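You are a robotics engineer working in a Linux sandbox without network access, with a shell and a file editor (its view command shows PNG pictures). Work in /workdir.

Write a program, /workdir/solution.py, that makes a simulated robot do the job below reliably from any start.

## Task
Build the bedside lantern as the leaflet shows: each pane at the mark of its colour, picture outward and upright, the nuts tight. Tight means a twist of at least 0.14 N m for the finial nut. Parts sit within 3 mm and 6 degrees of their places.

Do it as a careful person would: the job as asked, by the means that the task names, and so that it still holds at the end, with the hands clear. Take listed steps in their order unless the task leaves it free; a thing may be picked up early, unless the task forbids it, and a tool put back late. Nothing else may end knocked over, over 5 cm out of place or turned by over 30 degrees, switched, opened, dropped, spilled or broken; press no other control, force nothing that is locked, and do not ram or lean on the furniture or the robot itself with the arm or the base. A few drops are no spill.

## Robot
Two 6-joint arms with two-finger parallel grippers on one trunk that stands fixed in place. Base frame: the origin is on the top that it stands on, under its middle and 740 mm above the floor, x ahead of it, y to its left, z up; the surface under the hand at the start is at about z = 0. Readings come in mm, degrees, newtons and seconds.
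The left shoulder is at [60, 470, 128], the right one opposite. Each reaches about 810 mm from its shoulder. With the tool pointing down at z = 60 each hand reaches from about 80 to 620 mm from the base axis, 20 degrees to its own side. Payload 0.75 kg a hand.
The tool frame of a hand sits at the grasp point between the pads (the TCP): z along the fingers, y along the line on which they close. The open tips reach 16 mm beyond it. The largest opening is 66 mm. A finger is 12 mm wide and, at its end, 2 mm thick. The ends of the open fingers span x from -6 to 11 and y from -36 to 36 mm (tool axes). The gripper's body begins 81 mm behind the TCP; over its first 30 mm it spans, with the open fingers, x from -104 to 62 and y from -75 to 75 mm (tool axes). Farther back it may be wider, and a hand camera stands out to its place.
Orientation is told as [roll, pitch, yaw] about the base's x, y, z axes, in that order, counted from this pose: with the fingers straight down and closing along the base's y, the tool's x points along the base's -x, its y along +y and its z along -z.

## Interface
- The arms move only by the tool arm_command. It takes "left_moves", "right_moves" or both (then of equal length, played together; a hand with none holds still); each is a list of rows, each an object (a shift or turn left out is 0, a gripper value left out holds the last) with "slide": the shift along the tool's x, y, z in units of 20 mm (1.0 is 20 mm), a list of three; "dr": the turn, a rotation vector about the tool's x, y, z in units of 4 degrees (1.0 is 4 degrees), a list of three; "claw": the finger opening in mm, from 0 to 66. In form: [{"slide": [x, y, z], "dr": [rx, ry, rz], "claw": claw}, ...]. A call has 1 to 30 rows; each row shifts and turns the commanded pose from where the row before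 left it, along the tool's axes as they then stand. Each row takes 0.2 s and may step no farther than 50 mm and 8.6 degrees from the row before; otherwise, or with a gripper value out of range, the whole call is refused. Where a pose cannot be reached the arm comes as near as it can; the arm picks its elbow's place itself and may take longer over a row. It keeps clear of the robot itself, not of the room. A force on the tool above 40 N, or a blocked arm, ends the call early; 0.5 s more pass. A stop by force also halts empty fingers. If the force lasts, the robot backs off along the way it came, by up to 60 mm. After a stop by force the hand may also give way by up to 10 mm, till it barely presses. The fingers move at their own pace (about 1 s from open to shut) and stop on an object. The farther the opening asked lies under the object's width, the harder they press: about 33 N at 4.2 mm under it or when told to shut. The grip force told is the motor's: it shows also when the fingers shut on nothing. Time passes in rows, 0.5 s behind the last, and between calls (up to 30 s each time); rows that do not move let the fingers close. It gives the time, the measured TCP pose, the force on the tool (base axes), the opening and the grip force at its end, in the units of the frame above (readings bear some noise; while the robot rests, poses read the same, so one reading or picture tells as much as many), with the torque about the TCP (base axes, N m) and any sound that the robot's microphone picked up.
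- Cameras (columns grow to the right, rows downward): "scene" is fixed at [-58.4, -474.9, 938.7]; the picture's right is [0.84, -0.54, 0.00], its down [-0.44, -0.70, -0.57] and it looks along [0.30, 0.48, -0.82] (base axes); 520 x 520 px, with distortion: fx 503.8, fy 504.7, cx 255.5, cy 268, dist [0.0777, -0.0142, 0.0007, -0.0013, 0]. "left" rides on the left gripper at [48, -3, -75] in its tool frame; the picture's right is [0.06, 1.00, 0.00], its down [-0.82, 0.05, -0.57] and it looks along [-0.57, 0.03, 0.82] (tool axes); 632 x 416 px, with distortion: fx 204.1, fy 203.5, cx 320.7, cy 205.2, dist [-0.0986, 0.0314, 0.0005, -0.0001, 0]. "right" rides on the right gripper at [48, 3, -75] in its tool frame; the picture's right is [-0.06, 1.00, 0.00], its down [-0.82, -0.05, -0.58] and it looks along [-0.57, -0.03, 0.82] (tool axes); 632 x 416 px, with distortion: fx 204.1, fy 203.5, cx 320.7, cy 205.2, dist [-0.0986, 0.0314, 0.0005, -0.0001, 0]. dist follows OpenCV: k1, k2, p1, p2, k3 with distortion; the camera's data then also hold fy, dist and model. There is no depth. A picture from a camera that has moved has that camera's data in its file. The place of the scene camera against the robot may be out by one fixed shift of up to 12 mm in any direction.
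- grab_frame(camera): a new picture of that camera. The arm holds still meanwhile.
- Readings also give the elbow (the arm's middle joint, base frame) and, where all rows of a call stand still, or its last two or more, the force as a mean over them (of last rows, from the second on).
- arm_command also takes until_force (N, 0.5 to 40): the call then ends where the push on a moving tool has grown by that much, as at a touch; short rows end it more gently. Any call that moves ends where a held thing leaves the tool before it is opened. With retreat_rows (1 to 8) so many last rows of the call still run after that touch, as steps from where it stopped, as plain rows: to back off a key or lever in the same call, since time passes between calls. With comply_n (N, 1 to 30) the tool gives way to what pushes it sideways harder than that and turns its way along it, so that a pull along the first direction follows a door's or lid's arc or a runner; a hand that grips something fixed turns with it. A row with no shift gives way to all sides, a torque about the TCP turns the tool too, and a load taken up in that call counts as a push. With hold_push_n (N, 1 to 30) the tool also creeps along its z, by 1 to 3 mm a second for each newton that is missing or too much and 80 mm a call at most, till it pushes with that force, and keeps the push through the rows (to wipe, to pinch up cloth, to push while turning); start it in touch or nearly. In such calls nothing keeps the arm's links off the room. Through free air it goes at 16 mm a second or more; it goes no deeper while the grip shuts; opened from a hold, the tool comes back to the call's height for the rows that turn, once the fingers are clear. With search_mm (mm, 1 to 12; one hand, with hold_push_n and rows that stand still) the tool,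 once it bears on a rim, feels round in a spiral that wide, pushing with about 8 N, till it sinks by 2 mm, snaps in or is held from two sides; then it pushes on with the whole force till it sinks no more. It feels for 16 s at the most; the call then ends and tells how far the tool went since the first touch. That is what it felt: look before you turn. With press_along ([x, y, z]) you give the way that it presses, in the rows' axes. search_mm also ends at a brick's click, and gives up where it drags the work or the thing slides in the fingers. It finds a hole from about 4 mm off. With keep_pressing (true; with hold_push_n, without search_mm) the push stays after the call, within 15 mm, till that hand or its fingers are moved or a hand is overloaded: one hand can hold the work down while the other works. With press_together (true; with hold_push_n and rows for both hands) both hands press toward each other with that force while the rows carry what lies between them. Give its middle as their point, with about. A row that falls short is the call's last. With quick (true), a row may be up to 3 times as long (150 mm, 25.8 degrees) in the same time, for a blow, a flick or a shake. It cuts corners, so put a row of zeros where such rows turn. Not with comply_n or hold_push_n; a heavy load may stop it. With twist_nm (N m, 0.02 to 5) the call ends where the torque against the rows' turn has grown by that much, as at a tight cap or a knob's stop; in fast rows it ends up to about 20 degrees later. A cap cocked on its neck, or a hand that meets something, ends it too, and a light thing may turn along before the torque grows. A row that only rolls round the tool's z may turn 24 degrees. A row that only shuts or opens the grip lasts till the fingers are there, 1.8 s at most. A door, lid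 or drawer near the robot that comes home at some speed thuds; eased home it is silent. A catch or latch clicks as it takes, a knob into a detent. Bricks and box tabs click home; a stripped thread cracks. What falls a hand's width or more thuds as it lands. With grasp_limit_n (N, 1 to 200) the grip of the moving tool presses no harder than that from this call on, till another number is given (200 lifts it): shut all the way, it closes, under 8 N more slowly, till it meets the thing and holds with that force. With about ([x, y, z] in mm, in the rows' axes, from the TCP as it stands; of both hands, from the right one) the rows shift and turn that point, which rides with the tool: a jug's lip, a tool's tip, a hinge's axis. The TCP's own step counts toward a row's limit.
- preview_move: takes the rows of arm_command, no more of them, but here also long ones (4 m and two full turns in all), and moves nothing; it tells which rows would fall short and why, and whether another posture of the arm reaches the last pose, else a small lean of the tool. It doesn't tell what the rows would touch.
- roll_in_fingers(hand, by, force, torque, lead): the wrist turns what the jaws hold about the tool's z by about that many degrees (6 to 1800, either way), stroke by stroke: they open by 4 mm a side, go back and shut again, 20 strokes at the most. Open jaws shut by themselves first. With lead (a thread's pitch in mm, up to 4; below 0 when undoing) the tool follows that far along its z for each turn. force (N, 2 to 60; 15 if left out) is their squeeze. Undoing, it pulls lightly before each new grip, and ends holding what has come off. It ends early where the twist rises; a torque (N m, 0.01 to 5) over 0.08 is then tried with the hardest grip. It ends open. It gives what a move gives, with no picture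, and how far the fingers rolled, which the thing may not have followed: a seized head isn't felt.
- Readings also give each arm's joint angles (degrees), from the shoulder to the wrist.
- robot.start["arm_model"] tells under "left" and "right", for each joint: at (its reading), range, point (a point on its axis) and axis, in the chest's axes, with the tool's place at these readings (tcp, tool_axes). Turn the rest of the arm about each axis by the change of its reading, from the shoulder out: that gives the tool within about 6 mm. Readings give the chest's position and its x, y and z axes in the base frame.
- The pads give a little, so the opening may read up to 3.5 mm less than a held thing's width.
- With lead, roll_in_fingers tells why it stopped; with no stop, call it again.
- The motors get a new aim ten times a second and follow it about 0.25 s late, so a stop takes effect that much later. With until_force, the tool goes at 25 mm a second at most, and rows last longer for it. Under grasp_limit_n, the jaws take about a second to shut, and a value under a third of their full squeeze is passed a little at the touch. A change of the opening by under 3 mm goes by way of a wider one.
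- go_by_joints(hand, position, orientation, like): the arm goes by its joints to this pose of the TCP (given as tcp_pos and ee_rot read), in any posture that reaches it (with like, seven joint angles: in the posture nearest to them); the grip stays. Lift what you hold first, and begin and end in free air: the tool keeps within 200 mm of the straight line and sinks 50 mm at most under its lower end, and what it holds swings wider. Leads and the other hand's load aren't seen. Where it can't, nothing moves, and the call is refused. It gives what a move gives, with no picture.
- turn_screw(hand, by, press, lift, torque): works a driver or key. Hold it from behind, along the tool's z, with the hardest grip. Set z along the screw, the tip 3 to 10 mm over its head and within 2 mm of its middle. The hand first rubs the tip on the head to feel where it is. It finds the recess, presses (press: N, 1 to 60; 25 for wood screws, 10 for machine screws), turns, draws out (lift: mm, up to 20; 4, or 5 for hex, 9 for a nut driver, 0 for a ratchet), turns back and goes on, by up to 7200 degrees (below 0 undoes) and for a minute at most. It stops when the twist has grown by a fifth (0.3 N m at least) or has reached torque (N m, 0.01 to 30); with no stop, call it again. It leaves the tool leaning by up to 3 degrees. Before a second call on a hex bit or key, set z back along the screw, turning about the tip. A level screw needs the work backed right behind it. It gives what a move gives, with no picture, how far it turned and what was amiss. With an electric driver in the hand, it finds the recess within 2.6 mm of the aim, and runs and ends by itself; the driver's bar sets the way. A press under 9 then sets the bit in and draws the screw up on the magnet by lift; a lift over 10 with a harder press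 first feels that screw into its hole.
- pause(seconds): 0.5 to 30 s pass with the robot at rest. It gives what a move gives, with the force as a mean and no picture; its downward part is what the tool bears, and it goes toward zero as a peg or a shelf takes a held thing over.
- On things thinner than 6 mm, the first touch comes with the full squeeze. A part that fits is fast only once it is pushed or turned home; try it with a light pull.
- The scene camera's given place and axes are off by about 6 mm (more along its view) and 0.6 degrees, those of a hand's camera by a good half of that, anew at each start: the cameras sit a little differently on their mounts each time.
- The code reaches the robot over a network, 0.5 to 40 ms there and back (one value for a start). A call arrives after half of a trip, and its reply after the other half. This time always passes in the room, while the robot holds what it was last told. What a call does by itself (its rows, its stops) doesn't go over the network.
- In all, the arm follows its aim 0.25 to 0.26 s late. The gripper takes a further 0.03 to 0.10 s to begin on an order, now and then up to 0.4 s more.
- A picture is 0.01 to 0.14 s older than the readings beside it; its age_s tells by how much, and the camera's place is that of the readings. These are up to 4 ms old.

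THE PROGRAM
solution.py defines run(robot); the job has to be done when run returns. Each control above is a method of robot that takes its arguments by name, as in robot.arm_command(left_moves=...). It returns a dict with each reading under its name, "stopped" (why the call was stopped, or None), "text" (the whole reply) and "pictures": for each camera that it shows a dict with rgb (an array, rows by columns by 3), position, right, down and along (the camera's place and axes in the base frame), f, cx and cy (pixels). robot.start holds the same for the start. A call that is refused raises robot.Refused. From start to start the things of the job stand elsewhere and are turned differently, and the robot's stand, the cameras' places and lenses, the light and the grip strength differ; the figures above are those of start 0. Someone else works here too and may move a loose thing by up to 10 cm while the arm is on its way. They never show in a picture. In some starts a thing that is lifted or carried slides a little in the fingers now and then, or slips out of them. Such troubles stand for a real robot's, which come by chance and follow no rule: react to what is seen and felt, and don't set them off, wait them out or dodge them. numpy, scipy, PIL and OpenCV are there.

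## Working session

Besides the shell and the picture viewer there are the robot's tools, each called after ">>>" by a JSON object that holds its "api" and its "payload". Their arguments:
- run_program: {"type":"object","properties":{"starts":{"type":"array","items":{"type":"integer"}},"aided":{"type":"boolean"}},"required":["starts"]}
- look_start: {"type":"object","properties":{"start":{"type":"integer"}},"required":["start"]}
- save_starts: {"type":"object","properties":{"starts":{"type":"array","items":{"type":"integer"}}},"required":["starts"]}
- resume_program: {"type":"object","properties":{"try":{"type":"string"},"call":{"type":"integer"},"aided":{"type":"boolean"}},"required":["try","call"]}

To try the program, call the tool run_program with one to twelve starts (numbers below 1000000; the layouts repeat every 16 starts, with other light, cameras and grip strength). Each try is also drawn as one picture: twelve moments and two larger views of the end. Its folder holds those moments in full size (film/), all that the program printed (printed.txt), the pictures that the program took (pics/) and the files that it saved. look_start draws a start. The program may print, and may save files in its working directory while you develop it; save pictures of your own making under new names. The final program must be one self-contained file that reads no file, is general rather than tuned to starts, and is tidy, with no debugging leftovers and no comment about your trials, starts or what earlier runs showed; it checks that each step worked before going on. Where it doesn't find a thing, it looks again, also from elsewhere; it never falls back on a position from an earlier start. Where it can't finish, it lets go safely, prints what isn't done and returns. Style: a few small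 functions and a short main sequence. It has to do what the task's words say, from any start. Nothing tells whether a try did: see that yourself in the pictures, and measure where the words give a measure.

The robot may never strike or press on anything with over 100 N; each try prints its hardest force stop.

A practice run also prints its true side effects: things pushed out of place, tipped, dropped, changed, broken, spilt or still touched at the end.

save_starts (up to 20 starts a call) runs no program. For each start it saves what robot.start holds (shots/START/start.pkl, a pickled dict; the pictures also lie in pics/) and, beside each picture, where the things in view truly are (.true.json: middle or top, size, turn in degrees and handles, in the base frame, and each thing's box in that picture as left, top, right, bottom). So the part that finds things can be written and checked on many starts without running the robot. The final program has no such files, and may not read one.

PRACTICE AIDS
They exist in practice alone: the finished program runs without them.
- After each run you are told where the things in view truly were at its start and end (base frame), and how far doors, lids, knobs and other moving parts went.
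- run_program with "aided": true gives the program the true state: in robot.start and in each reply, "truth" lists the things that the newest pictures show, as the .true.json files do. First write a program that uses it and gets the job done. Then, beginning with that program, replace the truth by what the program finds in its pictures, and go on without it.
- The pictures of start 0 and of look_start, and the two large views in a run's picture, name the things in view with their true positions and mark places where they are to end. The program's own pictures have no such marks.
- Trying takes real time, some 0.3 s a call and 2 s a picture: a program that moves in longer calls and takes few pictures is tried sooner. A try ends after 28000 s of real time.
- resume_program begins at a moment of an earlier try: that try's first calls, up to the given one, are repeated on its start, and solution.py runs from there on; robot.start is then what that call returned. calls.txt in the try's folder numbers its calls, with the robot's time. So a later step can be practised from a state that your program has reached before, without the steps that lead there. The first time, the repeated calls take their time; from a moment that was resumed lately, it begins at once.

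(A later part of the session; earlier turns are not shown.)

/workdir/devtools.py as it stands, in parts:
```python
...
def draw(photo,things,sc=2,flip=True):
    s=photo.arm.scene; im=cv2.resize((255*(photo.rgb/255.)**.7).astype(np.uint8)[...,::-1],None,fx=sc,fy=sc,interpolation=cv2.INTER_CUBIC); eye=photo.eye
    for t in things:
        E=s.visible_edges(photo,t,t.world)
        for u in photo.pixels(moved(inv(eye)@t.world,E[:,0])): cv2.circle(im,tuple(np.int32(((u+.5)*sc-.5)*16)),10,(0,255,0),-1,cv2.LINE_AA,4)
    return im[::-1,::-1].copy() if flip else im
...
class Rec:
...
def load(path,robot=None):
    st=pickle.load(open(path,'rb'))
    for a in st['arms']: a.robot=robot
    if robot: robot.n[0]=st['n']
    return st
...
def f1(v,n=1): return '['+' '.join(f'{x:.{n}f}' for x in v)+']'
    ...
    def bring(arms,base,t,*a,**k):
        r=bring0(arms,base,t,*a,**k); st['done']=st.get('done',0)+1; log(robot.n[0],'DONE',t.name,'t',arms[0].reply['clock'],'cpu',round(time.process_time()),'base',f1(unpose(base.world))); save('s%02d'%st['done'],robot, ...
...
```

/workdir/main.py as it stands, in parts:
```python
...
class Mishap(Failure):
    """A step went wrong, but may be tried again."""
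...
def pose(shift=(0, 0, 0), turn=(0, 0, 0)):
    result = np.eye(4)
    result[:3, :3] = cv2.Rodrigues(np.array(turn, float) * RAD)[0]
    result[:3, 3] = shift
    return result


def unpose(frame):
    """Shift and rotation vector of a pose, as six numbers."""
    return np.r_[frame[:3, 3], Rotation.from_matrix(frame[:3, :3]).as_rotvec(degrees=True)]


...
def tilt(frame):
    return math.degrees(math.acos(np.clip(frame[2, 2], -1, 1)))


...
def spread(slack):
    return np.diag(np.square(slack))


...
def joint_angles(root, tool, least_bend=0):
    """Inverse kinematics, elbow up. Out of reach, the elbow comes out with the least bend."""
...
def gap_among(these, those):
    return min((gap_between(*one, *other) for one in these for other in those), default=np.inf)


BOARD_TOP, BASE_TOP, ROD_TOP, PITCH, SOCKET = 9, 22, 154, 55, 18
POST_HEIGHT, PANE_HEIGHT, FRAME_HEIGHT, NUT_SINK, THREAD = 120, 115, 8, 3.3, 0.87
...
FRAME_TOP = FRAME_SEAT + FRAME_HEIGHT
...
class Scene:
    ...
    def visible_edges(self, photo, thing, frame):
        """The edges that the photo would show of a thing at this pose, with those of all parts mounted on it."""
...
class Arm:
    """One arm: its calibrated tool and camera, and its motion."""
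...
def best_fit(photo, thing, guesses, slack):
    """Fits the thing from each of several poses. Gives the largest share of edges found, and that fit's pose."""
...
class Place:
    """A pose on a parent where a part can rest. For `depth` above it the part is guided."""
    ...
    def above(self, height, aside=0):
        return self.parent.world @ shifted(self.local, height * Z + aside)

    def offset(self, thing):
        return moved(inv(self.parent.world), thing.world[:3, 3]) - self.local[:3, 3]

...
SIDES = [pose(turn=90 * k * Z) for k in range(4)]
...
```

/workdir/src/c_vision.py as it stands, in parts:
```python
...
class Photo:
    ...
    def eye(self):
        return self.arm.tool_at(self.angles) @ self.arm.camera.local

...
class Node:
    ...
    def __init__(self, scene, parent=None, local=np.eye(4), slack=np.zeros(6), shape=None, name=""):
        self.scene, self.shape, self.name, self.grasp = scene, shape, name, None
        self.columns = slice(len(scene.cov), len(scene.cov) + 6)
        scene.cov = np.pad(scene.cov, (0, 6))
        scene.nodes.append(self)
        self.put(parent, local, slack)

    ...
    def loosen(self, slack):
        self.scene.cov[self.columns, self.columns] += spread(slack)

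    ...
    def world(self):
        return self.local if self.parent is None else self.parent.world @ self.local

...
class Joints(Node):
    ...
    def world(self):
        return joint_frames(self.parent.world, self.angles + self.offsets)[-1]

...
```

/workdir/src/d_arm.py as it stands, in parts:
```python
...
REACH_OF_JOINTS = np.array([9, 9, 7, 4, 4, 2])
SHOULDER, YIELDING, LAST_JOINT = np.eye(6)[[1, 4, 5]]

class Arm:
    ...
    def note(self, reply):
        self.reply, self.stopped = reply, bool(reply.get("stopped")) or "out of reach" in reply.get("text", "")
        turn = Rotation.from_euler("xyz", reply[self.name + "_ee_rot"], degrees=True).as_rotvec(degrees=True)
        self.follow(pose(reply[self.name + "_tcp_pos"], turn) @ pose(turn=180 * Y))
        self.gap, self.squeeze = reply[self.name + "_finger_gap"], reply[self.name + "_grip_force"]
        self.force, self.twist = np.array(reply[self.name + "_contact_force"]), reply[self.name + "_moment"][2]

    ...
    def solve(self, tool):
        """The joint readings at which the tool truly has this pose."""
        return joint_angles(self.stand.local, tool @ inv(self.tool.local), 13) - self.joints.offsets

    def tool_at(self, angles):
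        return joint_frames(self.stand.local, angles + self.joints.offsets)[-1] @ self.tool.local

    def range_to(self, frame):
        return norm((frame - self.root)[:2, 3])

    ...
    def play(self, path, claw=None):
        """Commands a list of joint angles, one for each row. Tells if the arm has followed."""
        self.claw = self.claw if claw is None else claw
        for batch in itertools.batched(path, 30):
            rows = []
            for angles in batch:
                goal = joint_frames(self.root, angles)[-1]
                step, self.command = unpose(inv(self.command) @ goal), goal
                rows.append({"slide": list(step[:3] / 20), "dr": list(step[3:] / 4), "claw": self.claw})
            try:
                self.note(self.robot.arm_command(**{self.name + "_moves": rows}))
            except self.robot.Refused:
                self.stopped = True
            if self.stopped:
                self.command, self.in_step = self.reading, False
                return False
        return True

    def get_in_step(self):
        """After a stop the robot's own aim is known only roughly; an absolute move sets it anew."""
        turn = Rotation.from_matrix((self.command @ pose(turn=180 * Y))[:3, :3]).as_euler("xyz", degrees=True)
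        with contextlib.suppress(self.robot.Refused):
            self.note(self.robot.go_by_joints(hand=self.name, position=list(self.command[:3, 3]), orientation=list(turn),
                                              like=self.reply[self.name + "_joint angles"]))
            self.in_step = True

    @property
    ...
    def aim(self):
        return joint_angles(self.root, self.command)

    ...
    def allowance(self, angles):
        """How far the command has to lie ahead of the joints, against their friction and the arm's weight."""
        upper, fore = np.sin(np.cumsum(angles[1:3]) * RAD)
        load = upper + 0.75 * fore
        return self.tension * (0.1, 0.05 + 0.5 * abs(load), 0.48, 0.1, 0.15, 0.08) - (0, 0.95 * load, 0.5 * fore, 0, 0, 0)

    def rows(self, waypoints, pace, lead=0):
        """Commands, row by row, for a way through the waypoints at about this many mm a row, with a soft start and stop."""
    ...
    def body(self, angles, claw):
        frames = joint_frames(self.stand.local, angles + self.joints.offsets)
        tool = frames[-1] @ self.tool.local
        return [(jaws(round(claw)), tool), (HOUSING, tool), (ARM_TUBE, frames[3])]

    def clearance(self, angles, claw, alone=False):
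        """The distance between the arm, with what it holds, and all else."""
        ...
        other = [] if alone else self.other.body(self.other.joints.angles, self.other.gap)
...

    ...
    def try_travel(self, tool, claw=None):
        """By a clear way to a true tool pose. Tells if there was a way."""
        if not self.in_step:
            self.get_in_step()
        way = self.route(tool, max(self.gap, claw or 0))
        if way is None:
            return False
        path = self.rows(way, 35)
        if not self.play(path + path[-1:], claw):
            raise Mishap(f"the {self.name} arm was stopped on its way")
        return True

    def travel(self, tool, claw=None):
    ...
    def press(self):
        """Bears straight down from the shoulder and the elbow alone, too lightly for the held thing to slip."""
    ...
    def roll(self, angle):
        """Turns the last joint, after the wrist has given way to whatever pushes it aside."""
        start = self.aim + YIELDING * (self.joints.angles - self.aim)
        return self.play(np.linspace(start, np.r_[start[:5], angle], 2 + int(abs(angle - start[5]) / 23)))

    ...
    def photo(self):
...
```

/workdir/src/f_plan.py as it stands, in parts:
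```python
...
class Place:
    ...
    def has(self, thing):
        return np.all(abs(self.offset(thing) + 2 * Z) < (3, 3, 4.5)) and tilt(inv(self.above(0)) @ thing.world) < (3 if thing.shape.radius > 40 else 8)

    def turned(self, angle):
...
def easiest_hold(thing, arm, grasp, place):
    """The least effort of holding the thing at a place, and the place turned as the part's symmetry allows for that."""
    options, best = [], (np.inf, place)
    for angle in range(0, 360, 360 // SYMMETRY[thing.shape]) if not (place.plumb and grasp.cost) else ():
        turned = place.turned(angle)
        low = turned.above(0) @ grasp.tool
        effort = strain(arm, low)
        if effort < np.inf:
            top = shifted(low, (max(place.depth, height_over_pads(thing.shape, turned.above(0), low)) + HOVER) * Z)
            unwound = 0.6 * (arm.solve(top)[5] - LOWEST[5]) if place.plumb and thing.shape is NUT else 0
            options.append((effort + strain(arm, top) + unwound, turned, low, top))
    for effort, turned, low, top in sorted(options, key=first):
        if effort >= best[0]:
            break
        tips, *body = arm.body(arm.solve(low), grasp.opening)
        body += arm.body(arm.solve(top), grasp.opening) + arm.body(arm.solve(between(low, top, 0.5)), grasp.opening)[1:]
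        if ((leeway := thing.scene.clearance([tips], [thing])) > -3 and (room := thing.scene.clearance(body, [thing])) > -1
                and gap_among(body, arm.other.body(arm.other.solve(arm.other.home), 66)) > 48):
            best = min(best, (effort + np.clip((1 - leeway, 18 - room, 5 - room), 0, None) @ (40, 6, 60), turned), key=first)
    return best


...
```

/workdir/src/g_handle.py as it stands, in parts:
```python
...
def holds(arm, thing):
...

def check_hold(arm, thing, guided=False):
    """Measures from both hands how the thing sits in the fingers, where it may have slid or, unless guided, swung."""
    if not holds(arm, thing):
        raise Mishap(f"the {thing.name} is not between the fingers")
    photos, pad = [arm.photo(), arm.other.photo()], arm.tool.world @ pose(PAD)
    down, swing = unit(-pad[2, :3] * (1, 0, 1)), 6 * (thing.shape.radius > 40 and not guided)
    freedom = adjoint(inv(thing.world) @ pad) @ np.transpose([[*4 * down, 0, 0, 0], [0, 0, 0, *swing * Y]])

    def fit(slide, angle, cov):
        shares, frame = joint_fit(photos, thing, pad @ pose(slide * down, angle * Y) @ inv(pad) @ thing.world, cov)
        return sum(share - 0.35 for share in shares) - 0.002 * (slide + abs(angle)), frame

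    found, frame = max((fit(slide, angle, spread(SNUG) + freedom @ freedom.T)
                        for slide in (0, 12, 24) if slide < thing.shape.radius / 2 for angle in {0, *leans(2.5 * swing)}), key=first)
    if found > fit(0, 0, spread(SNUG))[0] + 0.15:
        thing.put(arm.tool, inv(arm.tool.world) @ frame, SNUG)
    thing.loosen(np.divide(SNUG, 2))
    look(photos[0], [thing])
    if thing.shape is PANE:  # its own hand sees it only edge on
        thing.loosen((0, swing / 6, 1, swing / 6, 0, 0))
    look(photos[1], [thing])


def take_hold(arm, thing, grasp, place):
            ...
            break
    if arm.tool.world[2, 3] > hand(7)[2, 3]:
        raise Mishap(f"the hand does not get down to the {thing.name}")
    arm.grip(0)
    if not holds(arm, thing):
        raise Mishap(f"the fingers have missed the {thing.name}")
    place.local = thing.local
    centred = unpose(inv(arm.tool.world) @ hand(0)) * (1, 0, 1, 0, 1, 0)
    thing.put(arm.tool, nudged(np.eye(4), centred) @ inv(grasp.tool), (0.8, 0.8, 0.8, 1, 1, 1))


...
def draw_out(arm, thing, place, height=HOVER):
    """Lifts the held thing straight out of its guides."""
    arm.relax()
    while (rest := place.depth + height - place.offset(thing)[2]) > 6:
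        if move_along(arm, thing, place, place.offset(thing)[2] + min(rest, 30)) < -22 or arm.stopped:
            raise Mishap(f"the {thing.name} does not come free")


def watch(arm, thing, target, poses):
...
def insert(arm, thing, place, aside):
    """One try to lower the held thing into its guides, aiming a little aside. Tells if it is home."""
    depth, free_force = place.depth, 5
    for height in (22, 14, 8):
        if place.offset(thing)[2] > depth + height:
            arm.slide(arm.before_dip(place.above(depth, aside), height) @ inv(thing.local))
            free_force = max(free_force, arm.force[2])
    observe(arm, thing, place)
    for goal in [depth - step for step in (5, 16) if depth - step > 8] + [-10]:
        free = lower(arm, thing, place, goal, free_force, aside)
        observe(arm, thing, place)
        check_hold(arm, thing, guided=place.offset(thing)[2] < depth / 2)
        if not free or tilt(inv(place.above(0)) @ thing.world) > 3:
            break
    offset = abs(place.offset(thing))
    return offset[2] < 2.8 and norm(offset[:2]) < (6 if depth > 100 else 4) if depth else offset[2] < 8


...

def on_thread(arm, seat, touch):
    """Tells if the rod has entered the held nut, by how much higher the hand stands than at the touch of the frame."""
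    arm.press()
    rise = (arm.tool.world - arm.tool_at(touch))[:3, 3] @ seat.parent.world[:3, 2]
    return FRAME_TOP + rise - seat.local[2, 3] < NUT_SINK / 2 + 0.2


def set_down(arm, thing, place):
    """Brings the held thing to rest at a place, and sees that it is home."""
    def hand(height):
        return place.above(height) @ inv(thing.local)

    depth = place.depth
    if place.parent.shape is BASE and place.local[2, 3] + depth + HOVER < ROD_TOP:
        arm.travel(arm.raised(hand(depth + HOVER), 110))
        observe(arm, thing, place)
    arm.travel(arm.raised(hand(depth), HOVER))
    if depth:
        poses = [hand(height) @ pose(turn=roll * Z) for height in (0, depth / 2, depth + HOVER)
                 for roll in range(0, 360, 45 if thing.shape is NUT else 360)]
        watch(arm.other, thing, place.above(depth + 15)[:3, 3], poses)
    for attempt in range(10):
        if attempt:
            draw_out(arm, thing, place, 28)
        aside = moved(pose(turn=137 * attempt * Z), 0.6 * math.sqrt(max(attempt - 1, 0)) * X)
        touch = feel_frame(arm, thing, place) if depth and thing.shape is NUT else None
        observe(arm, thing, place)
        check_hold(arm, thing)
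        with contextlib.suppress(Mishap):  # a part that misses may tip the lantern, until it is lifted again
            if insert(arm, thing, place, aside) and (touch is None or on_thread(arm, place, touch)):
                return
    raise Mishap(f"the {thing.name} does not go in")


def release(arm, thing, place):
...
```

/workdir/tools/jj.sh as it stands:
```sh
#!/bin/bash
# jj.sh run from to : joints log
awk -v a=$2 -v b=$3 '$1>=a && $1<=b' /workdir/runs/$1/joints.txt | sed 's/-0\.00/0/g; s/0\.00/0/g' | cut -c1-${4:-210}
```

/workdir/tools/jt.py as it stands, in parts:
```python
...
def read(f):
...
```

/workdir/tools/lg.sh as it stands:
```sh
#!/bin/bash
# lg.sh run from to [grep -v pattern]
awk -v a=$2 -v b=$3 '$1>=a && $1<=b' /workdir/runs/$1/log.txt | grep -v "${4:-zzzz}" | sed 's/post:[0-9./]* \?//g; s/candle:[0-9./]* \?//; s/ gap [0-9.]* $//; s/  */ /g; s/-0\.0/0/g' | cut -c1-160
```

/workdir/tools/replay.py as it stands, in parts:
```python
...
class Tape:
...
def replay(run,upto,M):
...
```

```bash
cd /workdir; export OMP_NUM_THREADS=1; grep -n "saved\|PLAN nut" runs/050_start117/log.txt | tail -12;  grep -n "saved\|PLAN nut" runs/050_start115/log.txt | tail -14
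cat > /tmp/rf3.py <<'E'
import sys; sys.path[:0]=['/workdir','/workdir/tools']
from devtools import *
import replay
run,sn,upto=sys.argv[1],sys.argv[2],int(sys.argv[3])
t=replay.Tape(run,0,upto); st=load(f'runs/{run}/{sn}.pkl',t); arms=st['arms']; base=st['base']; nuts=st['parts'][4]
for a in arms: a.reply['pictures']={}
route0=M.Arm.route
def route(a,T,claw):
    r=route0(a,T,claw)
    if r is None:
        print(t.n[0],'NOWAY',a.name,sys._getframe(1).f_code.co_name,sys._getframe(3).f_code.co_name,'start',f1(a.joints.angles),a.clearance(a.joints.angles,claw),'goal',f1(a.solve(T)),a.clearance(a.solve(T),claw),f1(T[:3,3]))
    return r
M.Arm.route=route
rods = [Place(base, side @ pose((PITCH, PITCH, ROD_TOP - NUT_SINK)), NUT_SINK, plumb=True) for side in SIDES]
ledges = [Place(base, side @ pose((PITCH + 3, 0, FRAME_TOP + 1))) for side in SIDES]
rods=[r for r in rods if not any(n.parent is base and norm(r.offset(n)[:2])<5 for n in nuts)]
rod = max(rods, key=lambda rod: min(arm.range_to(rod.above(0)) for arm in arms))
arm = min(arms, key=lambda arm: arm.range_to(rod.above(0)))
nut = min((nut for nut in nuts if nut.parent is not base), key=lambda nut: arm.range_to(nut.world))
try: M.bring(arms, base, nut, rod, ledges, tighten)
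except replay.Done: print('done')
E
```

```text
669:saved s08 at call 632
755:saved s09 at call 710
817:saved s10 at call 771
822:777 PLAN nut [250 -329 11] right lean -0.0 effort [3, 37] to [276 -36 159] last 0.5 s
905:saved s11 at call 987
910:993 PLAN nut [270 -209 10] right lean -0.0 effort [0, 18] to [165 21 158] STOP 4.9 s
949:1029 PLAN nut [166 20 157] left lean -0.0 effort [0, 35] to [279 75 160] last 0.9 s
1030:saved s12 at call 1224
1035:1230 PLAN nut [436 -271 9] right lean -0.0 effort [0, 32] to [169 -34 161] last 0.2 s
1078:1282 PLAN nut [438 -269 8] right lean -0.0 effort [0, 32] to [169 -32 160] last 0.3 s
1120:1336 PLAN nut [439 -271 9] right lean -0.0 effort [0, 32] to [169 -33 161] last 0.3 s
1163:1388 PLAN nut [442 -268 9] right lean -0.0 effort [0, 32] to [169 -32 161] last 4.7 s
898:839 PLAN nut [325 -373 9] right lean -0.0 effort [0, 46] to [298 -43 160] last 0.4 s
981:saved s11 at call 1041
986:1047 PLAN nut [296 -251 9] right lean -0.0 effort [0, 9] to [184 1 156] STOP 7.0 s
1025:1085 PLAN nut [185 1 157] left lean -0.0 effort [8, 35] to [296 59 160] last 0.8 s
1077:1136 PLAN nut [183 2 155] left lean -0.0 effort [6, 35] to [296 59 159] last 0.8 s
1127:1183 PLAN nut [184 3 155] left lean -0.0 effort [6, 35] to [296 59 159] last 0.7 s
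1178:1234 PLAN nut [185 3 155] left lean -0.0 effort [6, 38] to [296 59 159] last 1.5 s
1266:saved s12 at call 1472
1271:1478 PLAN nut [407 -334 9] right lean -0.0 effort [0, 34] to [194 -46 160] last 0.3 s
1358:saved s13 at call 1691
1363:1697 PLAN nut [530 -274 0] right lean -0.0 effort [0, 15] to [186 10 156] STOP 5.8 s
1403:1734 PLAN nut [186 10 157] left lean -0.0 effort [3, 35] to [185 65 160] last 0.7 s
1492:saved s14 at call 1937
1544:saved s15 at call 1990
```

```bash
cd /workdir; export OMP_NUM_THREADS=1; (python3 /tmp/rf3.py 050_start117 s12 1250 2>&1 | tail -12) & (python3 /tmp/rf3.py 050_start115 s11 1104 2>&1 | tail); wait
```

```text
1246 NOWAY right try_travel set_down start [27.9 30.4 85.9 -2.1 65.8 22.5] 34.966457805230675 goal [75.9 28.5 65.1 -0.8 88.9 -168.2] 0.0 [168.6 -35.6 184.7]
1246 NOWAY right try_travel set_down start [27.9 30.4 85.9 -2.1 65.8 22.5] 34.966457805230675 goal [75.9 28.5 65.1 -0.8 88.9 -168.2] 0.0 [168.6 -35.6 184.7]
1247 NOWAY right try_travel set_down start [60.4 -28.4 104.6 -2.2 106.6 -3.1] 66.67301534911911 goal [75.9 28.5 65.1 -0.8 88.9 -168.2] 0.0 [168.6 -35.6 184.7]
1247 NOWAY right try_travel set_down start [60.4 -28.4 104.6 -2.2 106.6 -3.1] 66.67301534911911 goal [75.9 28.5 65.1 -0.8 88.9 -168.2] 0.0 [168.6 -35.6 184.7]
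Trying again: the right arm finds no clear way.
done
1100 NOWAY left try_travel set_down start [-76.2 37.3 46.4 2.6 94.1 86.6] 32.45054319216108 goal [-61.0 35.4 54.3 2.4 88.9 -168.0] 4.263256414560601e-13 [295.8 59.7 182.5]
1100 NOWAY left try_travel set_down start [-76.2 37.3 46.4 2.6 94.1 86.6] 32.45054319216108 goal [-61.0 35.4 54.3 2.4 88.9 -168.0] 4.263256414560601e-13 [295.8 59.7 182.5]
1101 NOWAY left try_travel set_down start [-62.6 -27.1 102.3 3.5 103.8 -2.8] 79.26423234968794 goal [-61.0 35.4 54.3 2.4 88.9 -168.0] 4.263256414560601e-13 [295.8 59.7 182.5]
1101 NOWAY left try_travel set_down start [-62.6 -27.1 102.3 3.5 103.8 -2.8] 79.26423234968794 goal [-61.0 35.4 54.3 2.4 88.9 -168.0] 4.263256414560601e-13 [295.8 59.7 182.5]
Trying again: the left arm finds no clear way.
done
```

```bash
cd /workdir; grep -h "THREAD" runs/04[7-9]*/log.txt runs/050*/log.txt | awk '{print $3,$5}' | sort -k2 -n | awk '{printf "%s:%s ",substr($1,1,1),$2}'; echo; grep -H "NOTIN nut" runs/04[7-9]*/log.txt runs/050*/log.txt | cut -c1-170; cat /tmp/hz.py; python3 /tmp/hz.py 050 | cut -c1-250 | head -70
```

```text
T:4.0 T:4.2 T:4.3 T:4.3 T:4.4 T:4.4 T:4.4 T:4.4 T:4.5 T:4.5 T:4.5 T:4.6 T:4.6 T:4.6 T:4.6 T:4.6 T:4.6 T:4.6 T:4.7 T:4.7 T:4.7 T:4.7 T:4.7 T:4.7 T:4.7 T:4.8 T:4.8 T:4.8 T:4.8 T:4.8 T:4.8 T:4.8 T:4.8 T:4.9 T:4.9 T:4.9 T:5.0 T:5.1 T:5.1 T:5.2 
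runs/050_start117/log.txt:1441 NOTIN nut depth 3.3 at [-1.8 -0.7 -3.4] [0.7 -0.8 0.3] true[162 -34 172]y82.0t0 d[-6 -2 1]
runs/050_start117/log.txt:1484 NOTIN nut depth 3.3 at [-1.7 -0.7 -3.4] [0.6 -0.6 0.0] true[162 -36 172]y82.0t0 d[-7 -2 1]
runs/050_start117/log.txt:1523 NOTIN nut depth 3.3 at [-1.9 -0.7 -3.2] [-0.3 -0.5 0.0] true[161 -40 172]y83.0t0 d[-7 -2 1]
import sys,glob,re; sys.path[:0]=['/workdir/tools']
from strokes import *
for d in sorted(glob.glob(f'/workdir/runs/{sys.argv[1]}_start*')):
    R={r['n']:r for r in rows(d)}; bz=9; out=[]; t0=None
    L=open(d+'/log.txt').read().split('\n')
    for i,l in enumerate(L):
        a=l.split()
        if len(a)<2: continue
        if a[1]=='THREAD' and a[2]=='True':
            nx=next((x for x in L[i:] if ' DONE ' in x),None)
            if nx: bz=float(re.search(r'base \[(.*?)\]',nx)[1].split()[2])
            n=max(k for k in R if k<=int(a[0])); out.append('\n   touch %.1f rise %s grip %.0f:'%(R[n]['p'][2]-float(a[4])-bz-146,a[4],R[n]['grip'])); t0=None
        if a[1]=='TURN':
            if t0 is None: t0=float(a[9])
            r=R[int(a[0])]; tw=float(a[-1]); h=r['p'][2]-bz-146
            out.append('%.1f'%h+('(%.2f@%.1f)'%(tw,t0-float(a[11])) if tw>.08 else ''))
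    print(d[14:],*out)
050_start114 
   touch 17.2 rise 4.4 grip 33: 21.0 21.2 18.2 17.0 19.5 19.1 20.1 19.4(0.21@5.4) 
   touch 19.6 rise 4.2 grip 33: 20.5
050_start115 
   touch 17.5 rise 4.7 grip 33: 21.2 18.7 18.4 19.1 18.9 18.0 20.1(0.22@5.3) 
   touch 18.1 rise 4.4 grip 33: 21.3 20.6 19.9 19.5 23.1 18.1 18.4 18.9(0.21@5.4) 
   touch 17.9 rise 4.5 grip 33: 21.3 21.5 21.1 21.3 20.6 20.7 18.4(0.20@5.3) 
   touch 19.5 rise 4.8 grip 33: 23.8 20.8 20.1 19.2 20.4 20.5 21.0(0.16@5.4) 19.6(0.26@5.5)
050_start116 
   touch 17.4 rise 4.6 grip 32: 21.1 20.4 19.8 19.0 19.5 22.4 19.5(0.21@5.3) 
   touch 18.9 rise 4.0 grip 32: 21.5 18.5 19.8 19.4 18.5 17.6 16.5 17.9(0.19@5.3) 
   touch 16.8 rise 4.4 grip 32: 19.9 21.1 20.3 19.3 19.2 20.9 19.3(0.20@5.4) 
   touch 17.1 rise 5.1 grip 32: 21.3 18.6 19.9 19.0 18.4 17.8 19.7(0.23@5.3)
050_start117 
   touch 17.7 rise 4.5 grip 33: 21.0 20.2 19.1 20.1 18.6 18.3 19.4(0.20@5.3) 
   touch 17.3 rise 4.7 grip 33: 20.5 18.5 20.1 19.9 18.7 20.6 20.3(0.19@5.3)
050_start119 
   touch 19.4 rise 4.6 grip 33: 21.3 21.3 20.6 19.8 22.1 18.6 18.1(0.19@5.3) 
   touch 18.0 rise 4.7 grip 33: 21.7 21.1 20.2 19.5 18.9 17.9 21.2(0.19@5.3) 
   touch 17.4 rise 4.5 grip 33: 20.8 19.6 17.4 19.7 23.0 18.5 17.9(0.26@5.4) 
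   touch 18.1 rise 4.9 grip 33: 22.0 21.2 19.0 21.6 19.0 21.9 19.5(0.19@5.3)
050_start120 
   touch 18.0 rise 4.7 grip 33: 21.4 22.0 22.3 20.4 17.8 20.7 19.0 21.4(0.23@5.4) 
   touch 17.8 rise 4.8 grip 33: 21.2 20.4 21.2 21.6 18.1 22.6 19.5(0.22@5.3) 
   touch 16.7 rise 4.8 grip 33: 20.7 20.4 19.2 18.8 20.0 22.5 19.0(0.19@5.3) 
   touch 17.1 rise 4.8 grip 33: 21.2 20.2 19.7 20.0 20.5 18.9 18.0(0.20@5.4)
050_start121 
   touch 17.5 rise 4.9 grip 33: 19.1 20.0 19.9 20.0 21.9 18.6 22.2(0.17@5.4) 18.3(0.22@5.5) 
   touch 18.9 rise 4.6 grip 33: 21.8 19.3 19.1 23.1 17.5 18.6 22.1 21.3(0.22@5.4) 
   touch 17.7 rise 4.7 grip 33: 20.8 20.3 19.9 19.6 20.9 22.1 20.7(0.21@5.4) 
   touch 18.4 rise 4.8 grip 34: 21.5 20.7 17.5 21.1 17.2 19.0 18.4 17.6 20.5(0.21@5.4)
050_start124 
   touch 17.8 rise 4.8 grip 33: 20.8 19.9 22.7 20.4 22.1 20.5 19.8(0.22@5.3) 
   touch 19.6 rise 5.1 grip 33: 22.6 19.4 19.6 18.1 18.7 21.5 17.1 20.6(0.20@5.7) 
   touch 18.7 rise 4.6 grip 33: 21.5 17.5 19.6 19.3 17.3 19.3 19.5 20.6(0.21@5.4) 
   touch 16.3 rise 5.0 grip 33: 19.6 20.4 20.1 21.4 22.2 21.6 18.7(0.23@5.3)
050_start125
050_start126 
   touch 17.9 rise 4.7 grip 33: 21.1 18.5 19.2 17.5(0.19@2.5) 17.1 18.9 19.1 19.3(0.20@5.5) 
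   touch 18.2 rise 4.4 grip 33: 21.6 21.8 18.6 20.1 22.9 19.0 17.6 17.7 18.4(0.23@5.5) 
   touch 17.8 rise 4.8 grip 33: 19.9 18.5 18.1(0.19@2.0) 
   touch 18.5 rise 5.2 grip 33: 22.7 19.3 17.9(0.19@2.3)
050_start127 
   touch 18.1 rise 4.7 grip 33: 21.9 21.2 21.3 19.8 21.5 20.6 21.9(0.20@5.4) 
   touch 20.9 rise 4.8 grip 33: 24.5 18.9 19.0 20.2 19.5 18.1 17.6(0.22@5.4) 
   touch 17.8 rise 4.3 grip 32: 19.2 19.6 20.4 19.3 21.7 19.1 17.9 19.7(0.23@5.6) 
   touch 15.6 rise 4.6 grip 33: 18.0 22.5 18.7 18.8 16.8 18.8 20.2 19.0(0.21@5.4)
050_start97 
   touch 18.0 rise 4.9 grip 21: 22.4 17.2 20.9 21.5 18.8 21.3 17.9 20.2(0.16@5.4) 19.0 16.5(0.09@5.7) 16.9(0.11@5.8) 17.1 21.2(0.15@6.0) 16.9 19.3(0.17@6.2) 
   touch 18.8 rise 4.6 grip 21: 22.7 19.6 21.0 20.8 20.3 19.4 18.5 19.5 17.7(0.22@2.8) 
   touch 18.7 rise 4.3 grip 21: 22.3 19.4 20.7 20.0 19.0 18.6 18.2(0.14@5.3) 18.2(0.21@5.4) 
   touch 17.2 rise 4.6 grip 22: 21.3 18.2 22.3 17.6 18.6 20.7 17.4 19.9(0.10@3.0) 16.1(0.09@3.2) 17.1(0.13@3.5) 13.9(0.19@3.3)grep: runs/04[7-9]*/log.txt: No such file or directory
grep: runs/04[7-9]*/log.txt: No such file or directory
```

```bash
cd /workdir; cat /tmp/sl.py; python3 /tmp/sl.py 050 | cut -c1-200 | head -150
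```

```text
import sys,glob,re; sys.path[:0]=['/workdir/tools']
from strokes import *
for run in sys.argv[1:]:
 for d in sorted(glob.glob(f'/workdir/runs/{run}_start*')):
    R=list(rows(d)); L=open(d+'/log.txt').read().split('\n')
    for i,l in enumerate(L):
        if l.startswith('SITE'):
            n0=int(L[i-1].split()[0]); n1=next(int(x.split()[0]) for x in L[i:] if 'SLIDE_BASE' in x or 'MISHAP' in x or 'WATCH' in x); arm=L[i-1].split()[2]
            S=[r for r in R if n0<r['n']<=n1 and r['arm']==arm and r['p'][2]<60]
            if len(S)>1:
                print(d[14:],'L%d'%(int(d.split('start')[1])%16),' '.join('%.0f/%.1f/%.0f'%(np.linalg.norm((b['p']-a['p'])[:2]),abs(b['lead'][0]),b['F'][2]) for a,b in zip(S,S[1:]))[:250])
050_start115 L3 8/1.5/1 7/2.0/3 8/2.5/4 11/2.4/5 7/2.8/5 14/2.5/6 11/2.6/4 9/2.9/3 6/2.9/6
050_start116 L4 7/1.7/4 7/2.2/5 13/2.0/4 5/2.7/4 14/2.5/4 8/3.0/5 10/3.1/1 18/2.4/4
050_start117 L5 0/2.4/7 0/3.5/6 22/2.1/-1 4/3.0/10 6/3.5/4 9/3.7/2 26/2.0/4
050_start120 L8 4/2.0/3 6/2.5/4 7/2.9/3 9/3.0/4 11/3.0/4 9/3.2/2 12/3.0/1 12/2.9/3 8/3.2/-0 16/2.6/4
050_start121 L9 7/1.4/-0 6/1.9/1 7/2.3/4 8/2.5/2 12/2.4/1 10/2.5/1 10/2.5/1 11/2.4/-0 9/2.1/3
050_start125 L13 1/2.4/13 5/3.0/11 12/3.0/8 2/4.0/9 29/2.2/4 1/3.3/9 3/4.1/8 5/4.9/5 3/6.0/7 5/7.0/5 18/6.5/7 1/0.0/2 0/1.1/2 1/2.1/-2 0/3.2/-0 1/0.0/-3
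050_start126 L14 6/1.8/4 9/2.0/5 6/2.6/4 12/2.4/5 8/2.8/7 15/2.3/6 4/3.2/5 19/2.1/4
050_start127 L15 5/2.0/-2 2/3.0/2 23/1.6/4 0/2.8/2 9/3.0/3 1/4.1/7 0/5.2/6 0/0.1/-2
050_start127 L15 3/0.0/6 0/1.0/0 3/2.0/6
050_start97 L1 7/1.7/2 8/2.0/2 9/2.4/6 17/1.6/4 7/2.1/4 9/2.3/0
```

```bash
cd /workdir; python3 - <<'E'
import re
def sub(f,a,b,n=1):
    s=open(f).read(); assert s.count(a)==n,(f,a,s.count(a)); open(f,'w').write(s.replace(a,b))
# arm
f='src/d_arm.py'
sub(f,'SHOULDER, YIELDING, LAST_JOINT = np.eye(6)[[1, 4, 5]]','SHOULDER, LAST_JOINT = np.eye(6)[[1, 5]]\nSTRETCHED = 28  # with less bend of the elbow, the robot may silently shorten a command')
sub(f,'''                rows.append({"slide": list(step[:3] / 20), "dr": list(step[3:] / 4), "claw": self.claw})
''','''                rows.append({"slide": list(step[:3] / 20), "dr": list(step[3:] / 4), "claw": self.claw})
                self.in_step &= angles[2] > STRETCHED
''')
sub(f,'''        """After a stop the robot's own aim is known only roughly; an absolute move sets it anew."""
''','''        """After a stop or a stretch the robot's own aim is known only roughly; an absolute move in free air sets it anew."""
        if self.in_step:
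            return
''')
sub(f,'''            self.in_step = True
''','''            self.in_step = self.aim[2] > STRETCHED
''')
sub(f,'''        if not self.in_step:
            self.get_in_step()
        way = self.route(tool, max(self.gap, claw or 0))
        if way is None:
            return False
''','''        self.get_in_step()
        way = self.route(tool, max(self.gap, claw or 0))
        if way is None:
            return False
''')
sub(f,'''            raise Mishap(f"the {self.name} arm was stopped on its way")
''','''            raise Mishap(f"the {self.name} arm was stopped on its way")
        self.get_in_step()
''')
sub(f,'''        """Turns the last joint, after the wrist has given way to whatever pushes it aside."""
        start = self.aim + YIELDING * (self.joints.angles - self.aim)
''','''        """Turns the last joint alone to this angle."""
        start = self.aim
''')
# plan
f='src/f_plan.py'
sub(f,'0.6 * (arm.solve(top)[5] - LOWEST[5]) if','0.6 * abs(arm.solve(top)[5] + 152) if')
sub(f,'''        return np.all(abs(self.offset(thing) + 2 * Z) < (3, 3, 4.5)) and tilt(inv(self.above(0)) @ thing.world) < (3 if thing.shape.radius > 40 else 8)
''','''        upright = tilt(inv(self.above(0)) @ thing.world) < (3 if thing.shape.radius > 40 else 12)
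        return upright and np.all(abs(self.offset(thing) + 4 * Z) < (4, 4, 6.5))
''')
# vision
sub('src/c_vision.py','self.scene, self.shape, self.name, self.grasp = scene, shape, name, None','self.scene, self.shape, self.name, self.grasp, self.screwed = scene, shape, name, None, 0')
# handle
f='src/g_handle.py'
sub(f,'''def check_hold(arm''','''def snug(thing):
    """How closely the pose of a held thing is known. A pane lies flat on the pads."""
    return np.multiply(SNUG, (0.25, 1, 1, 1, 0.2, 0.3) if thing.shape is PANE else 1)


def check_hold(arm''')
sub(f,'spread(SNUG) + freedom','spread(snug(thing)) + freedom')
sub(f,'fit(0, 0, spread(SNUG))[0]','fit(0, 0, spread(snug(thing)))[0]')
sub(f,'''@ frame, SNUG)
    thing.loosen(np.divide(SNUG, 2))''','''@ frame, snug(thing))
    thing.loosen(snug(thing) / 2)''')
sub(f,'@ inv(grasp.tool), (0.8, 0.8, 0.8, 1, 1, 1))','@ inv(grasp.tool), snug(thing) * (1.3, 1.3, 1.3, 2, 2, 2))')
sub(f,'''            raise Mishap(f"the {thing.name} does not come free")
''','''            raise Mishap(f"the {thing.name} does not come free")
    arm.get_in_step()
''')
sub(f,'''    return offset[2] < 2.8 and norm(offset[:2]) < (6 if depth > 100 else 4) if depth else offset[2] < 8
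''','''    return offset[2] < 2.8 and norm(offset[:2]) < (6 if depth > 100 else 4) if depth else offset[2] < 8
''')
sub(f,'''def on_thread(arm, seat, touch):
    """Tells if the rod has entered the held nut, by how much higher the hand stands than at the touch of the frame."""
    arm.press()
    rise = (arm.tool.world - arm.tool_at(touch))[:3, 3] @ seat.parent.world[:3, 2]
    return FRAME_TOP + rise - seat.local[2, 3] < NUT_SINK / 2 + 0.2
''','''def on_thread(arm, nut, seat, touch):
    """Tells if the rod has entered the held nut, by how much higher the hand stands than at the touch of the frame."""
    arm.press()
    rise, nut.screwed = (arm.tool.world - arm.tool_at(touch))[:3, 3] @ seat.parent.world[:3, 2], 0
    return holds(arm, nut) and -3 < FRAME_TOP + rise - seat.local[2, 3] < NUT_SINK / 2 + 0.2
''')
sub(f,'''        check_hold(arm, thing)
        with contextlib.suppress(Mishap):  # a part that misses may tip the lantern, until it is lifted again
            if insert(arm, thing, place, aside) and (touch is None or on_thread(arm, place, touch)):
                return
''','''        check_hold(arm, thing)
        home = False
        with contextlib.suppress(Mishap):  # a part that misses may tip the lantern, until it is lifted again
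            home = insert(arm, thing, place, aside)
        if home if touch is None else on_thread(arm, thing, place, touch):
            return
''')
E
sed -n 1,400p runs/050_start126/log.txt >/dev/null; tools/lg.sh 050_start126 1455 1500 | cut -c1-200; tools/jj.sh 050_start126 1468 1482 220
```

```text
1455 RELEASE r t 1523.7 gap 35.6 [216.7 13.8 230.7] [-55.0 -55.0 146.0 0.0 0.0 -15.0] true[225 12 168]y-121.0t0 d[6 -1 -0]
1455 DONE nut t 1295.4 cpu 129 base [250.2 -57.3 10.0 0.0 0.3 -110.8]
1461 look r nut:0.83/1.1
1461 look r nut:0.79/0.9
1461 look r nut:0.83/0.5
1461 INSPECT nut True [371.1 -369.3 10.1] tilt 0 true[375 -371 21]y171.0t0 d[4 -2 -1]
1461 PLAN nut [371 -369 10] right lean 0 effort [0, 33] to [283 -129 161] last 0.4 s
1464 look r
1464 look r nut:0.80/0.4
1467 look r
1467 look r nut:0.80/0.6
1468 steer 0 moves, left [-0.2 0.1 -9.3 0.1 0.1 0.1]
1471 TAKE_HOLD r t 1547.2 gap 18.9 [371.4 -367.2 30.2] [-0.3 0.0 1.9 0.0 0.2 0.0] true[375 -371 21]y171.0t0 d[3 -4 -1]
1473 along 30.5 at [2.0 5.2 30.3] [0.2 -0.4 -0.1] F [-0 1 -4]
1475 look r nut:0.87/0.2
1475 look l
1475 CHECK_HOLD r t 1549.2 gap 18.9 [373.8 -364.1 60.5] [-0.7 0 2.0 0.2 0.7 0] true[377 -366 51]y171.0t0 d[3 -2 -1]
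1477 WATCH l t 1559.8 gap 66.0 [402.0 66.8 300.4] [-0.4 -0.1 20.5 0 -179.3 -0.3] true[331 -13 167]y23.0t0 d[46 114 -45]
1479 track r 0.18 [0.0 0.0 0.0 0.0 0.0 0.0] tilt 0.3
1479 track l 0.80 [-19.4 -6.2 0.5 0.2 -0.4 -4.2] tilt 0.2
1479 look r top frame:0.77/0.9 nut:0.90/0.8
1479 look l top frame:0.85/0.1 nut:0.91/0.1 nut:1.00/0.4 nut:0.82/0.2
1481 along 8.7 at [0.6 0.0 8.7] [0.0 -0.3 0] F [-0 0 3]
1482 along 4.4 at [1.2 -0.1 4.2] [0.0 -0.4 0.0] F [0 1 3]
1483 along 1.2 at [0.6 0.0 1.6] [0.0 -0.3 0] F [1 2 2]
1484 along -1.4 at [1.2 -0.2 -1.5] [0.0 -0.4 0] F [1 2 7]
1485 along -4.5 at [0.8 -0.1 -1.7] [0.0 -0.3 0] F [1 2 12]
1487 along 28.4 at [-1.3 0 28.5] [-0.2 0.0 -0.1] F [0 1 -4]
1488 along 35.0 at [-1.0 -0.1 37.2] [-0.2 0 0.0] F [-1 -0 -5]
1490 track r 0.82 [0.1 1.0 0.2 0.2 0.1 -0.1] tilt 0.1
1490 track l 0.80 [-0.1 -0.7 0.0 -0.1 -0.1 0.0] tilt 0.1
1490 look r top frame:0.77/0.1 nut:0.91/0.2
1490 look l top frame:0.81/0.2 nut:0.92/0.2 nut:0.70/0.2
1492 look r nut:0.75/0.4
1492 look l nut:0.79/0.1
1492 CHECK_HOLD r t 1568.9 gap 18.9 [285.7 -88.7 214.0] [-0.6 0.2 1.2 -0.1 0.6 -0.1] true[290 -91 206]y24.0t0 d[5 -2 -0]
1492 INSERT nut r aside [0.0 0.0 0.0]
1497 track r 0.75 [-0.1 0.4 0.0 0.1 0.1 -0.1] tilt 0.1
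1497 track l 0.85 [0 -0.3 0 0 0 0.0] tilt 0.1
1497 look r top frame:0.68/0.1
1497 look l top frame:0.86/0.1 nut:0.92/0.1 nut:0.88/0.1
1497 steer 0 moves, left [-0.4 0.3 0.0 -0.2 -0.2 0.1]
1498 along 7.1 at [-0.3 0.5 7.6] [-0.2 0.1 0.3] F [-3 -5 -2]
1468 r 3 1544.1 d [0.08 2.19 1.51 0.64 -3.83 -0.38] lead [-0.11 -0.73 0.81 0.12 -0.65 -0.32] q [15 18 110 4 52 16] p [372.0 -369.2 37.5] F [1 1 2] M [-0.09 0.17 0.04] gap 35.6 0.1
1469 r 2 1545.0 d [0.02 1.17 0.62 0.01 -1.78 -0.01] lead [-0.15 -0.37 0.68 0.04 -0.86 -0.35] q [16 19 111 4 51 16] p [370.8 -369.0 29.8] F [-1 -0 14] M [-0.33 0.25 0.02] gap 36.0 0.9
1470 r 2 1545.9 d [0.15 -0.49 -1.06 -0.04 0.86 0.35] lead [-0.06 -0.84 -0.39 0.04 0.08 -0.08] q [16 19 111 4 50 16] p [371.0 -368.7 29.9] F [-4 -2 2] M [-0.15 -0.10 0] gap 36.0 0.3
1471 r 3 1547.2 d [0 0 0 0 0 0] lead [-0.27 -0.80 -0.37 -0.01 0.26 -0.35] q [16 19 111 4 50 16] p [371.4 -367.2 30.2] F [-1 -0 0] M [0.04 0.22 0.03] gap 18.9 33.5
1472 r 1 1547.9 d [0.27 -0.06 -0.01 0.01 -0.26 0.35] lead [-0.37 -0.88 -0.23 0.05 -0.02 -0.40] q [16 19 111 4 50 17] p [371.7 -364.9 30.7] F [-4 -1 0] M [0.07 -0.12 -0.05] gap 18.9 32.7
1473 r 4 1549.2 d [-0.07 -4.05 -2.73 -0.08 5.94 0.05] lead [-0.43 -1.51 -0.59 0 0.40 -0.28] q [16 16 108 4 56 17] p [373.2 -364.2 60.5] F [-0 1 -4] M [-0.02 -0.18 -0.02] gap 18.9 33.0
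1476 r 30 1556.0 d [39.10 5.57 -38.80 -0.37 34.10 -179.81] lead [0.09 -0.70 -0.46 0.11 0.23 -0.12] q [55 20 69 4 90 -163] p [285.3 -126.7 220.3] F [-5 -7 -3] M [0.15 -0.14 -0.03] gap 18.9 33.5
1477 l 15 1559.8 d [25.92 69.12 -61.72 -60.06 -12.70 80.01] lead [-0.13 -0.51 -0.29 -0.60 -0.40 0.27] q [-29 40 41 -65 92 91] p [402.0 66.8 300.4] F [-6 4 -2] M [0.14 0.03 -0.16] gap 66.0 0.0
1480 r 5 1561.7 d [2.50 6.70 -4.61 0.40 -1.88 6.99] lead [0.12 -0.48 -0.91 0.12 0.31 0.12] q [57 27 65 4 88 -156] p [285.1 -90.3 194.5] F [-4 -7 -2] M [-0.13 0.16 0.01] gap 18.9 33.0
1481 r 3 1562.8 d [0 0.09 2.50 0 -1.62 -0.02] lead [0.12 -0.88 0.63 0.14 -0.32 0.08] q [57 27 66 4 87 -156] p [285.3 -90.0 185.8] F [-0 0 3] M [-0.05 0.06 0.02] gap 18.9 32.7
1482 r 1 1563.5 d [0 0.06 0.75 0 -0.81 -0.01] lead [0.14 -0.82 0.53 0.10 -0.36 0.14] q [57 27 67 4 86 -157] p [285.0 -90.5 181.3] F [0 1 3] M [-0.18 0.11 0.02] gap 18.9 33.0
```

```bash
cd /workdir; export OMP_NUM_THREADS=1; grep -n "track\|DONE\|saved" runs/050_start126/log.txt | awk -F: '{print $2,$3,$4}' | awk '($1>1395 && $1<1480) || $1=="saved"' | cut -c1-150|tail -22;  tools/jj.sh 050_start126 1445 1462 220; ls runs/050_start126 | grep -E "14[4-7][0-9]"; cat runs/050_start126/printed.txt | tail -30
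```

```text
saved s00 at call 50  
saved s01 at call 284  
saved s02 at call 350  
saved s03 at call 412  
saved s04 at call 471  
saved s05 at call 528  
saved s06 at call 646  
saved s07 at call 772  
saved s08 at call 829  
saved s09 at call 884  
saved s10 at call 934  
saved s11 at call 1196  
1400  track r 0.72 [0.9 -0.4 0.0 0.0 -0.0 0.4] tilt 0.3  
1411  track r 0.74 [-0.2 -0.2 -0.0 -0.0 0.0 0.0] tilt 0.3  
1422  track r 0.77 [0.0 -0.3 0.1 0.0 0.0 0.2] tilt 0.3  
1455 DONE nut t 1295.4 cpu 129 base [250.2 -57.3 10.0 0.0 0.3 -110.8]  
saved s12 at call 1455  
1479  track r 0.18 [0.0 0.0 0.0 0.0 0.0 0.0] tilt 0.3  
1479  track l 0.80 [-19.4 -6.2 0.5 0.2 -0.4 -4.2] tilt 0.2  
saved s13 at call 1560  
saved s14 at call 1675  
saved s15 at call 1722  
1445 r 2 1513.4 d [0 0 0 0 0.16 15.00] lead [0.19 -0.63 1.07 0.28 -0.25 1.01] q [70 42 45 2 92 109] p [220.8 13.0 175.7] F [-0 1 9] M [0.09 -0.11 0.06] gap 18.3 33.0
1446 r 2 1514.3 d [0 0 0 0 0.25 15.00] lead [0.19 -0.64 1.08 0.19 -0.10 1.32] q [70 42 45 3 93 124] p [220.5 12.8 175.6] F [0 1 10] M [0.07 -0.12 0.16] gap 18.0 33.6
1447 r 2 1515.2 d [0 0 0 0 0.10 5.00] lead [0.12 -0.61 0.85 0.23 0.08 0.76] q [70 42 45 3 92 130] p [220.0 12.5 174.7] F [1 2 5] M [-0.03 0.06 0.13] gap 18.0 32.9
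1448 r 2 1516.1 d [0 0 0 0 -0.08 5.00] lead [0.12 -0.63 0.84 0.21 0 1.56] q [70 42 45 3 92 134] p [219.9 12.5 174.5] F [2 3 9] M [-0.04 0.07 0.18] gap 17.7 33.2
1449 r 2 1517.0 d [0 0 0 0 0 5.00] lead [0.09 -0.65 0.88 0.24 -0.09 1.73] q [70 42 45 3 93 139] p [219.7 12.5 174.5] F [-1 -5 3] M [0.11 -0.03 0.22] gap 17.7 32.6
1450 r 2 1517.9 d [0 0 0 0 0.09 5.00] lead [0.08 -0.71 0.95 0.24 -0.09 2.02] q [70 42 45 3 93 143] p [219.7 12.5 174.4] F [3 6 10] M [-0.20 0.11 0.24] gap 17.7 33.2
1451 r 2 1518.8 d [0 0 0 0 0.09 5.00] lead [0.11 -0.66 0.87 0.17 0.06 2.15] q [70 42 45 3 93 148] p [219.7 12.4 174.4] F [2 5 9] M [-0.21 0.08 0.31] gap 17.7 33.1
1452 r 3 1520.0 d [-0.11 -0.68 -1.37 -0.17 -0.06 -2.15] lead [-0.01 -1.56 -0.13 0.02 -0.36 -0.32] q [70 42 45 3 93 149] p [219.7 12.5 174.4] F [-1 -5 -1] M [-0.14 0.16 -0.02] gap 17.7 33.3
1453 r 3 1521.3 d [0 0 0 0 0 0] lead [-0.17 -1.55 -0.18 -0.03 -0.25 -0.08] q [70 42 45 3 93 148] p [218.3 13.2 174.3] F [-2 -9 -9] M [0.03 0.16 -0.01] gap 35.6 0.0
1454 r 2 1522.2 d [0.01 0.94 -2.70 0 2.19 -0.05] lead [0.23 -1.37 -1.00 -0.09 0.32 -0.11] q [70 43 43 3 94 148] p [221.7 13.0 177.4] F [-4 -14 -11] M [0.16 0.13 -0.04] gap 35.6 0.1
1455 r 5 1523.7 d [0.51 1.22 -10.58 -0.14 8.87 -0.20] lead [0.08 -0.81 -0.12 -0.05 0.06 -0.08] q [71 43 32 3 104 148] p [216.7 13.8 230.7] F [-4 -11 -5] M [0.18 0 -0.01] gap 35.6 0.0
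1456 r 17 1527.8 d [-35.64 -40.63 88.09 -34.69 -51.66 -58.65] lead [-0.37 -0.37 0.31 -0.42 -0.28 0.06] q [36 2 119 -32 52 89] p [354.1 -356.2 105.7] F [0 2 3] M [-0.09 0.13 -0.11] gap 65.7 0.1
1458 r 17 1531.8 d [-39.49 1.21 -1.94 72.56 1.60 -181.65] lead [-0.51 -0.43 -0.53 0.43 0.24 -0.54] q [-4 3 118 40 53 -92] p [367.3 -385.7 105.9] F [-3 0 0] M [-0.08 0.08 0.07] gap 65.7 0.0
1460 r 10 1534.4 d [19.89 3.46 -9.57 -36.23 0.61 90.61] lead [-0.30 -0.55 -0.59 0.25 0.41 -0.43] q [16 7 109 4 54 -1] p [384.3 -363.9 107.6] F [-6 -1 -2] M [0.12 -0.17 -0.06] gap 65.7 0.0
1462 l 14 1539.3 d [-40.27 -45.35 26.01 58.44 6.14 -97.51] lead [-1.05 -0.30 0.46 0.30 -0.42 -0.98] q [-54 -29 102 -6 105 12] p [135.7 347.0 282.6] F [2 -2 3] M [-0.15 -0.04 -0.03] gap 66.0 0.0
o1461r.jpg
o1464r.jpg
o1467r.jpg
o1475l.jpg
o1475r.jpg
o1479l.jpg
o1479r.jpg
t1479r.jpg
Trying again: the candle is not where it was.
The lantern is built.
```

```bash
cd /workdir; export OMP_NUM_THREADS=1; cat > /tmp/w1.py <<'E'
import sys; sys.path[:0]=['/workdir','/workdir/tools']
from devtools import *
import replay
run='050_start126'
t=replay.Tape(run,0,1480,strict=False); st=load(f'runs/{run}/s12.pkl',t); arms=st['arms']; base=st['base']
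A={a.name:a for a in arms}
ims=[]
for n in range(1456,1480):
    k,kw,r=t.R[n-1]
    if k=='arm_command':
        a=A[list(kw)[0][:-6]]; rows=list(kw.values())[0]; T=a.command; Q=[]
        for row in rows:
            T=T@pose(np.array(row['slide'])*20,np.array(row['dr'])*4); Q.append(joint_angles(a.root,T))
        a.command=T
        others=[x for x in base.scene.things if x is base or x.parent is base]
        print(n,a.name,[round(gap_among(a.body(q-a.allowance(q),a.gap),[(x.shape,x.world) for x in others])) for q in Q])
        a.note(dict(r,text=''))
    elif k=='grab_frame':
        t.n[0]=n-1; a=A[kw['camera']]; p=a.photo(); e=base.scene.visible_edges(p,base,base.world); print(n,'photo',a.name,len(e), best_fit(p,base,[base.world],(10,10,1,1,1,5))[0] if len(e)>50 else '', f1(unpose(inv(base.world)@best_fit(p,base,[base.world],(10,10,1,1,1,5))[1])) if len(e)>50 else '')
        ims.append(draw(p,[base],1))
cv2.imwrite('/tmp/a.jpg',np.vstack([np.hstack(ims[i:i+3]) for i in (0,3,6)]))
E
python3 /tmp/w1.py
```

```text
1456 right [40, 36, 40, 33, 40, 32, 33, 40, 44, 51, 51, 59, 61, 75, 63, 55, 55]
1457 photo right 0  
1458 right [56, 62, 68, 74, 80, 87, 93, 99, 106, 113, 120, 128, 133, 138, 144, 147, 147]
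1459 photo right 30  
1460 right [144, 140, 137, 134, 130, 124, 119, 114, 111, 111]
1461 photo right 0  
1462 left [163, 155, 151, 151, 156, 165, 176, 191, 206, 218, 229, 242, 249, 249]
1463 right [109, 109, 108, 107, 107]
1464 photo right 0  
1465 right [106, 103, 102]
1466 right [100, 98]
1467 photo right 0  
1468 right [96, 93, 92]
1469 right [91, 89]
1470 right [90, 91]
1471 right [91, 91, 91]
1472 right [90]
1473 right [91, 95, 99, 101]
1474 photo right 0  
1475 photo left 1007 0.8373294009937352 [-18.1 -1.6 -1.8 0.5 -0.1 -4.4]
1476 right [95, 86, 78, 70, 62, 55, 53, 53, 57, 56, 52, 45, 43, 49, 48, 47, 43, 38, 37, 33, 30, 25, 20, 18, 21, 23, 29, 35, 38, 38]
1477 left [248, 234, 213, 189, 166, 145, 125, 108, 93, 83, 77, 76, 80, 84, 84]
1478 photo right 414 0.5743118352849995 [-20.7 -5.3 0.3 0.3 0.1 -4.7]
1479 photo left 721 0.7923699394957823 [-20.0 -6.0 0.9 0.1 -0.3 -4.2]
```

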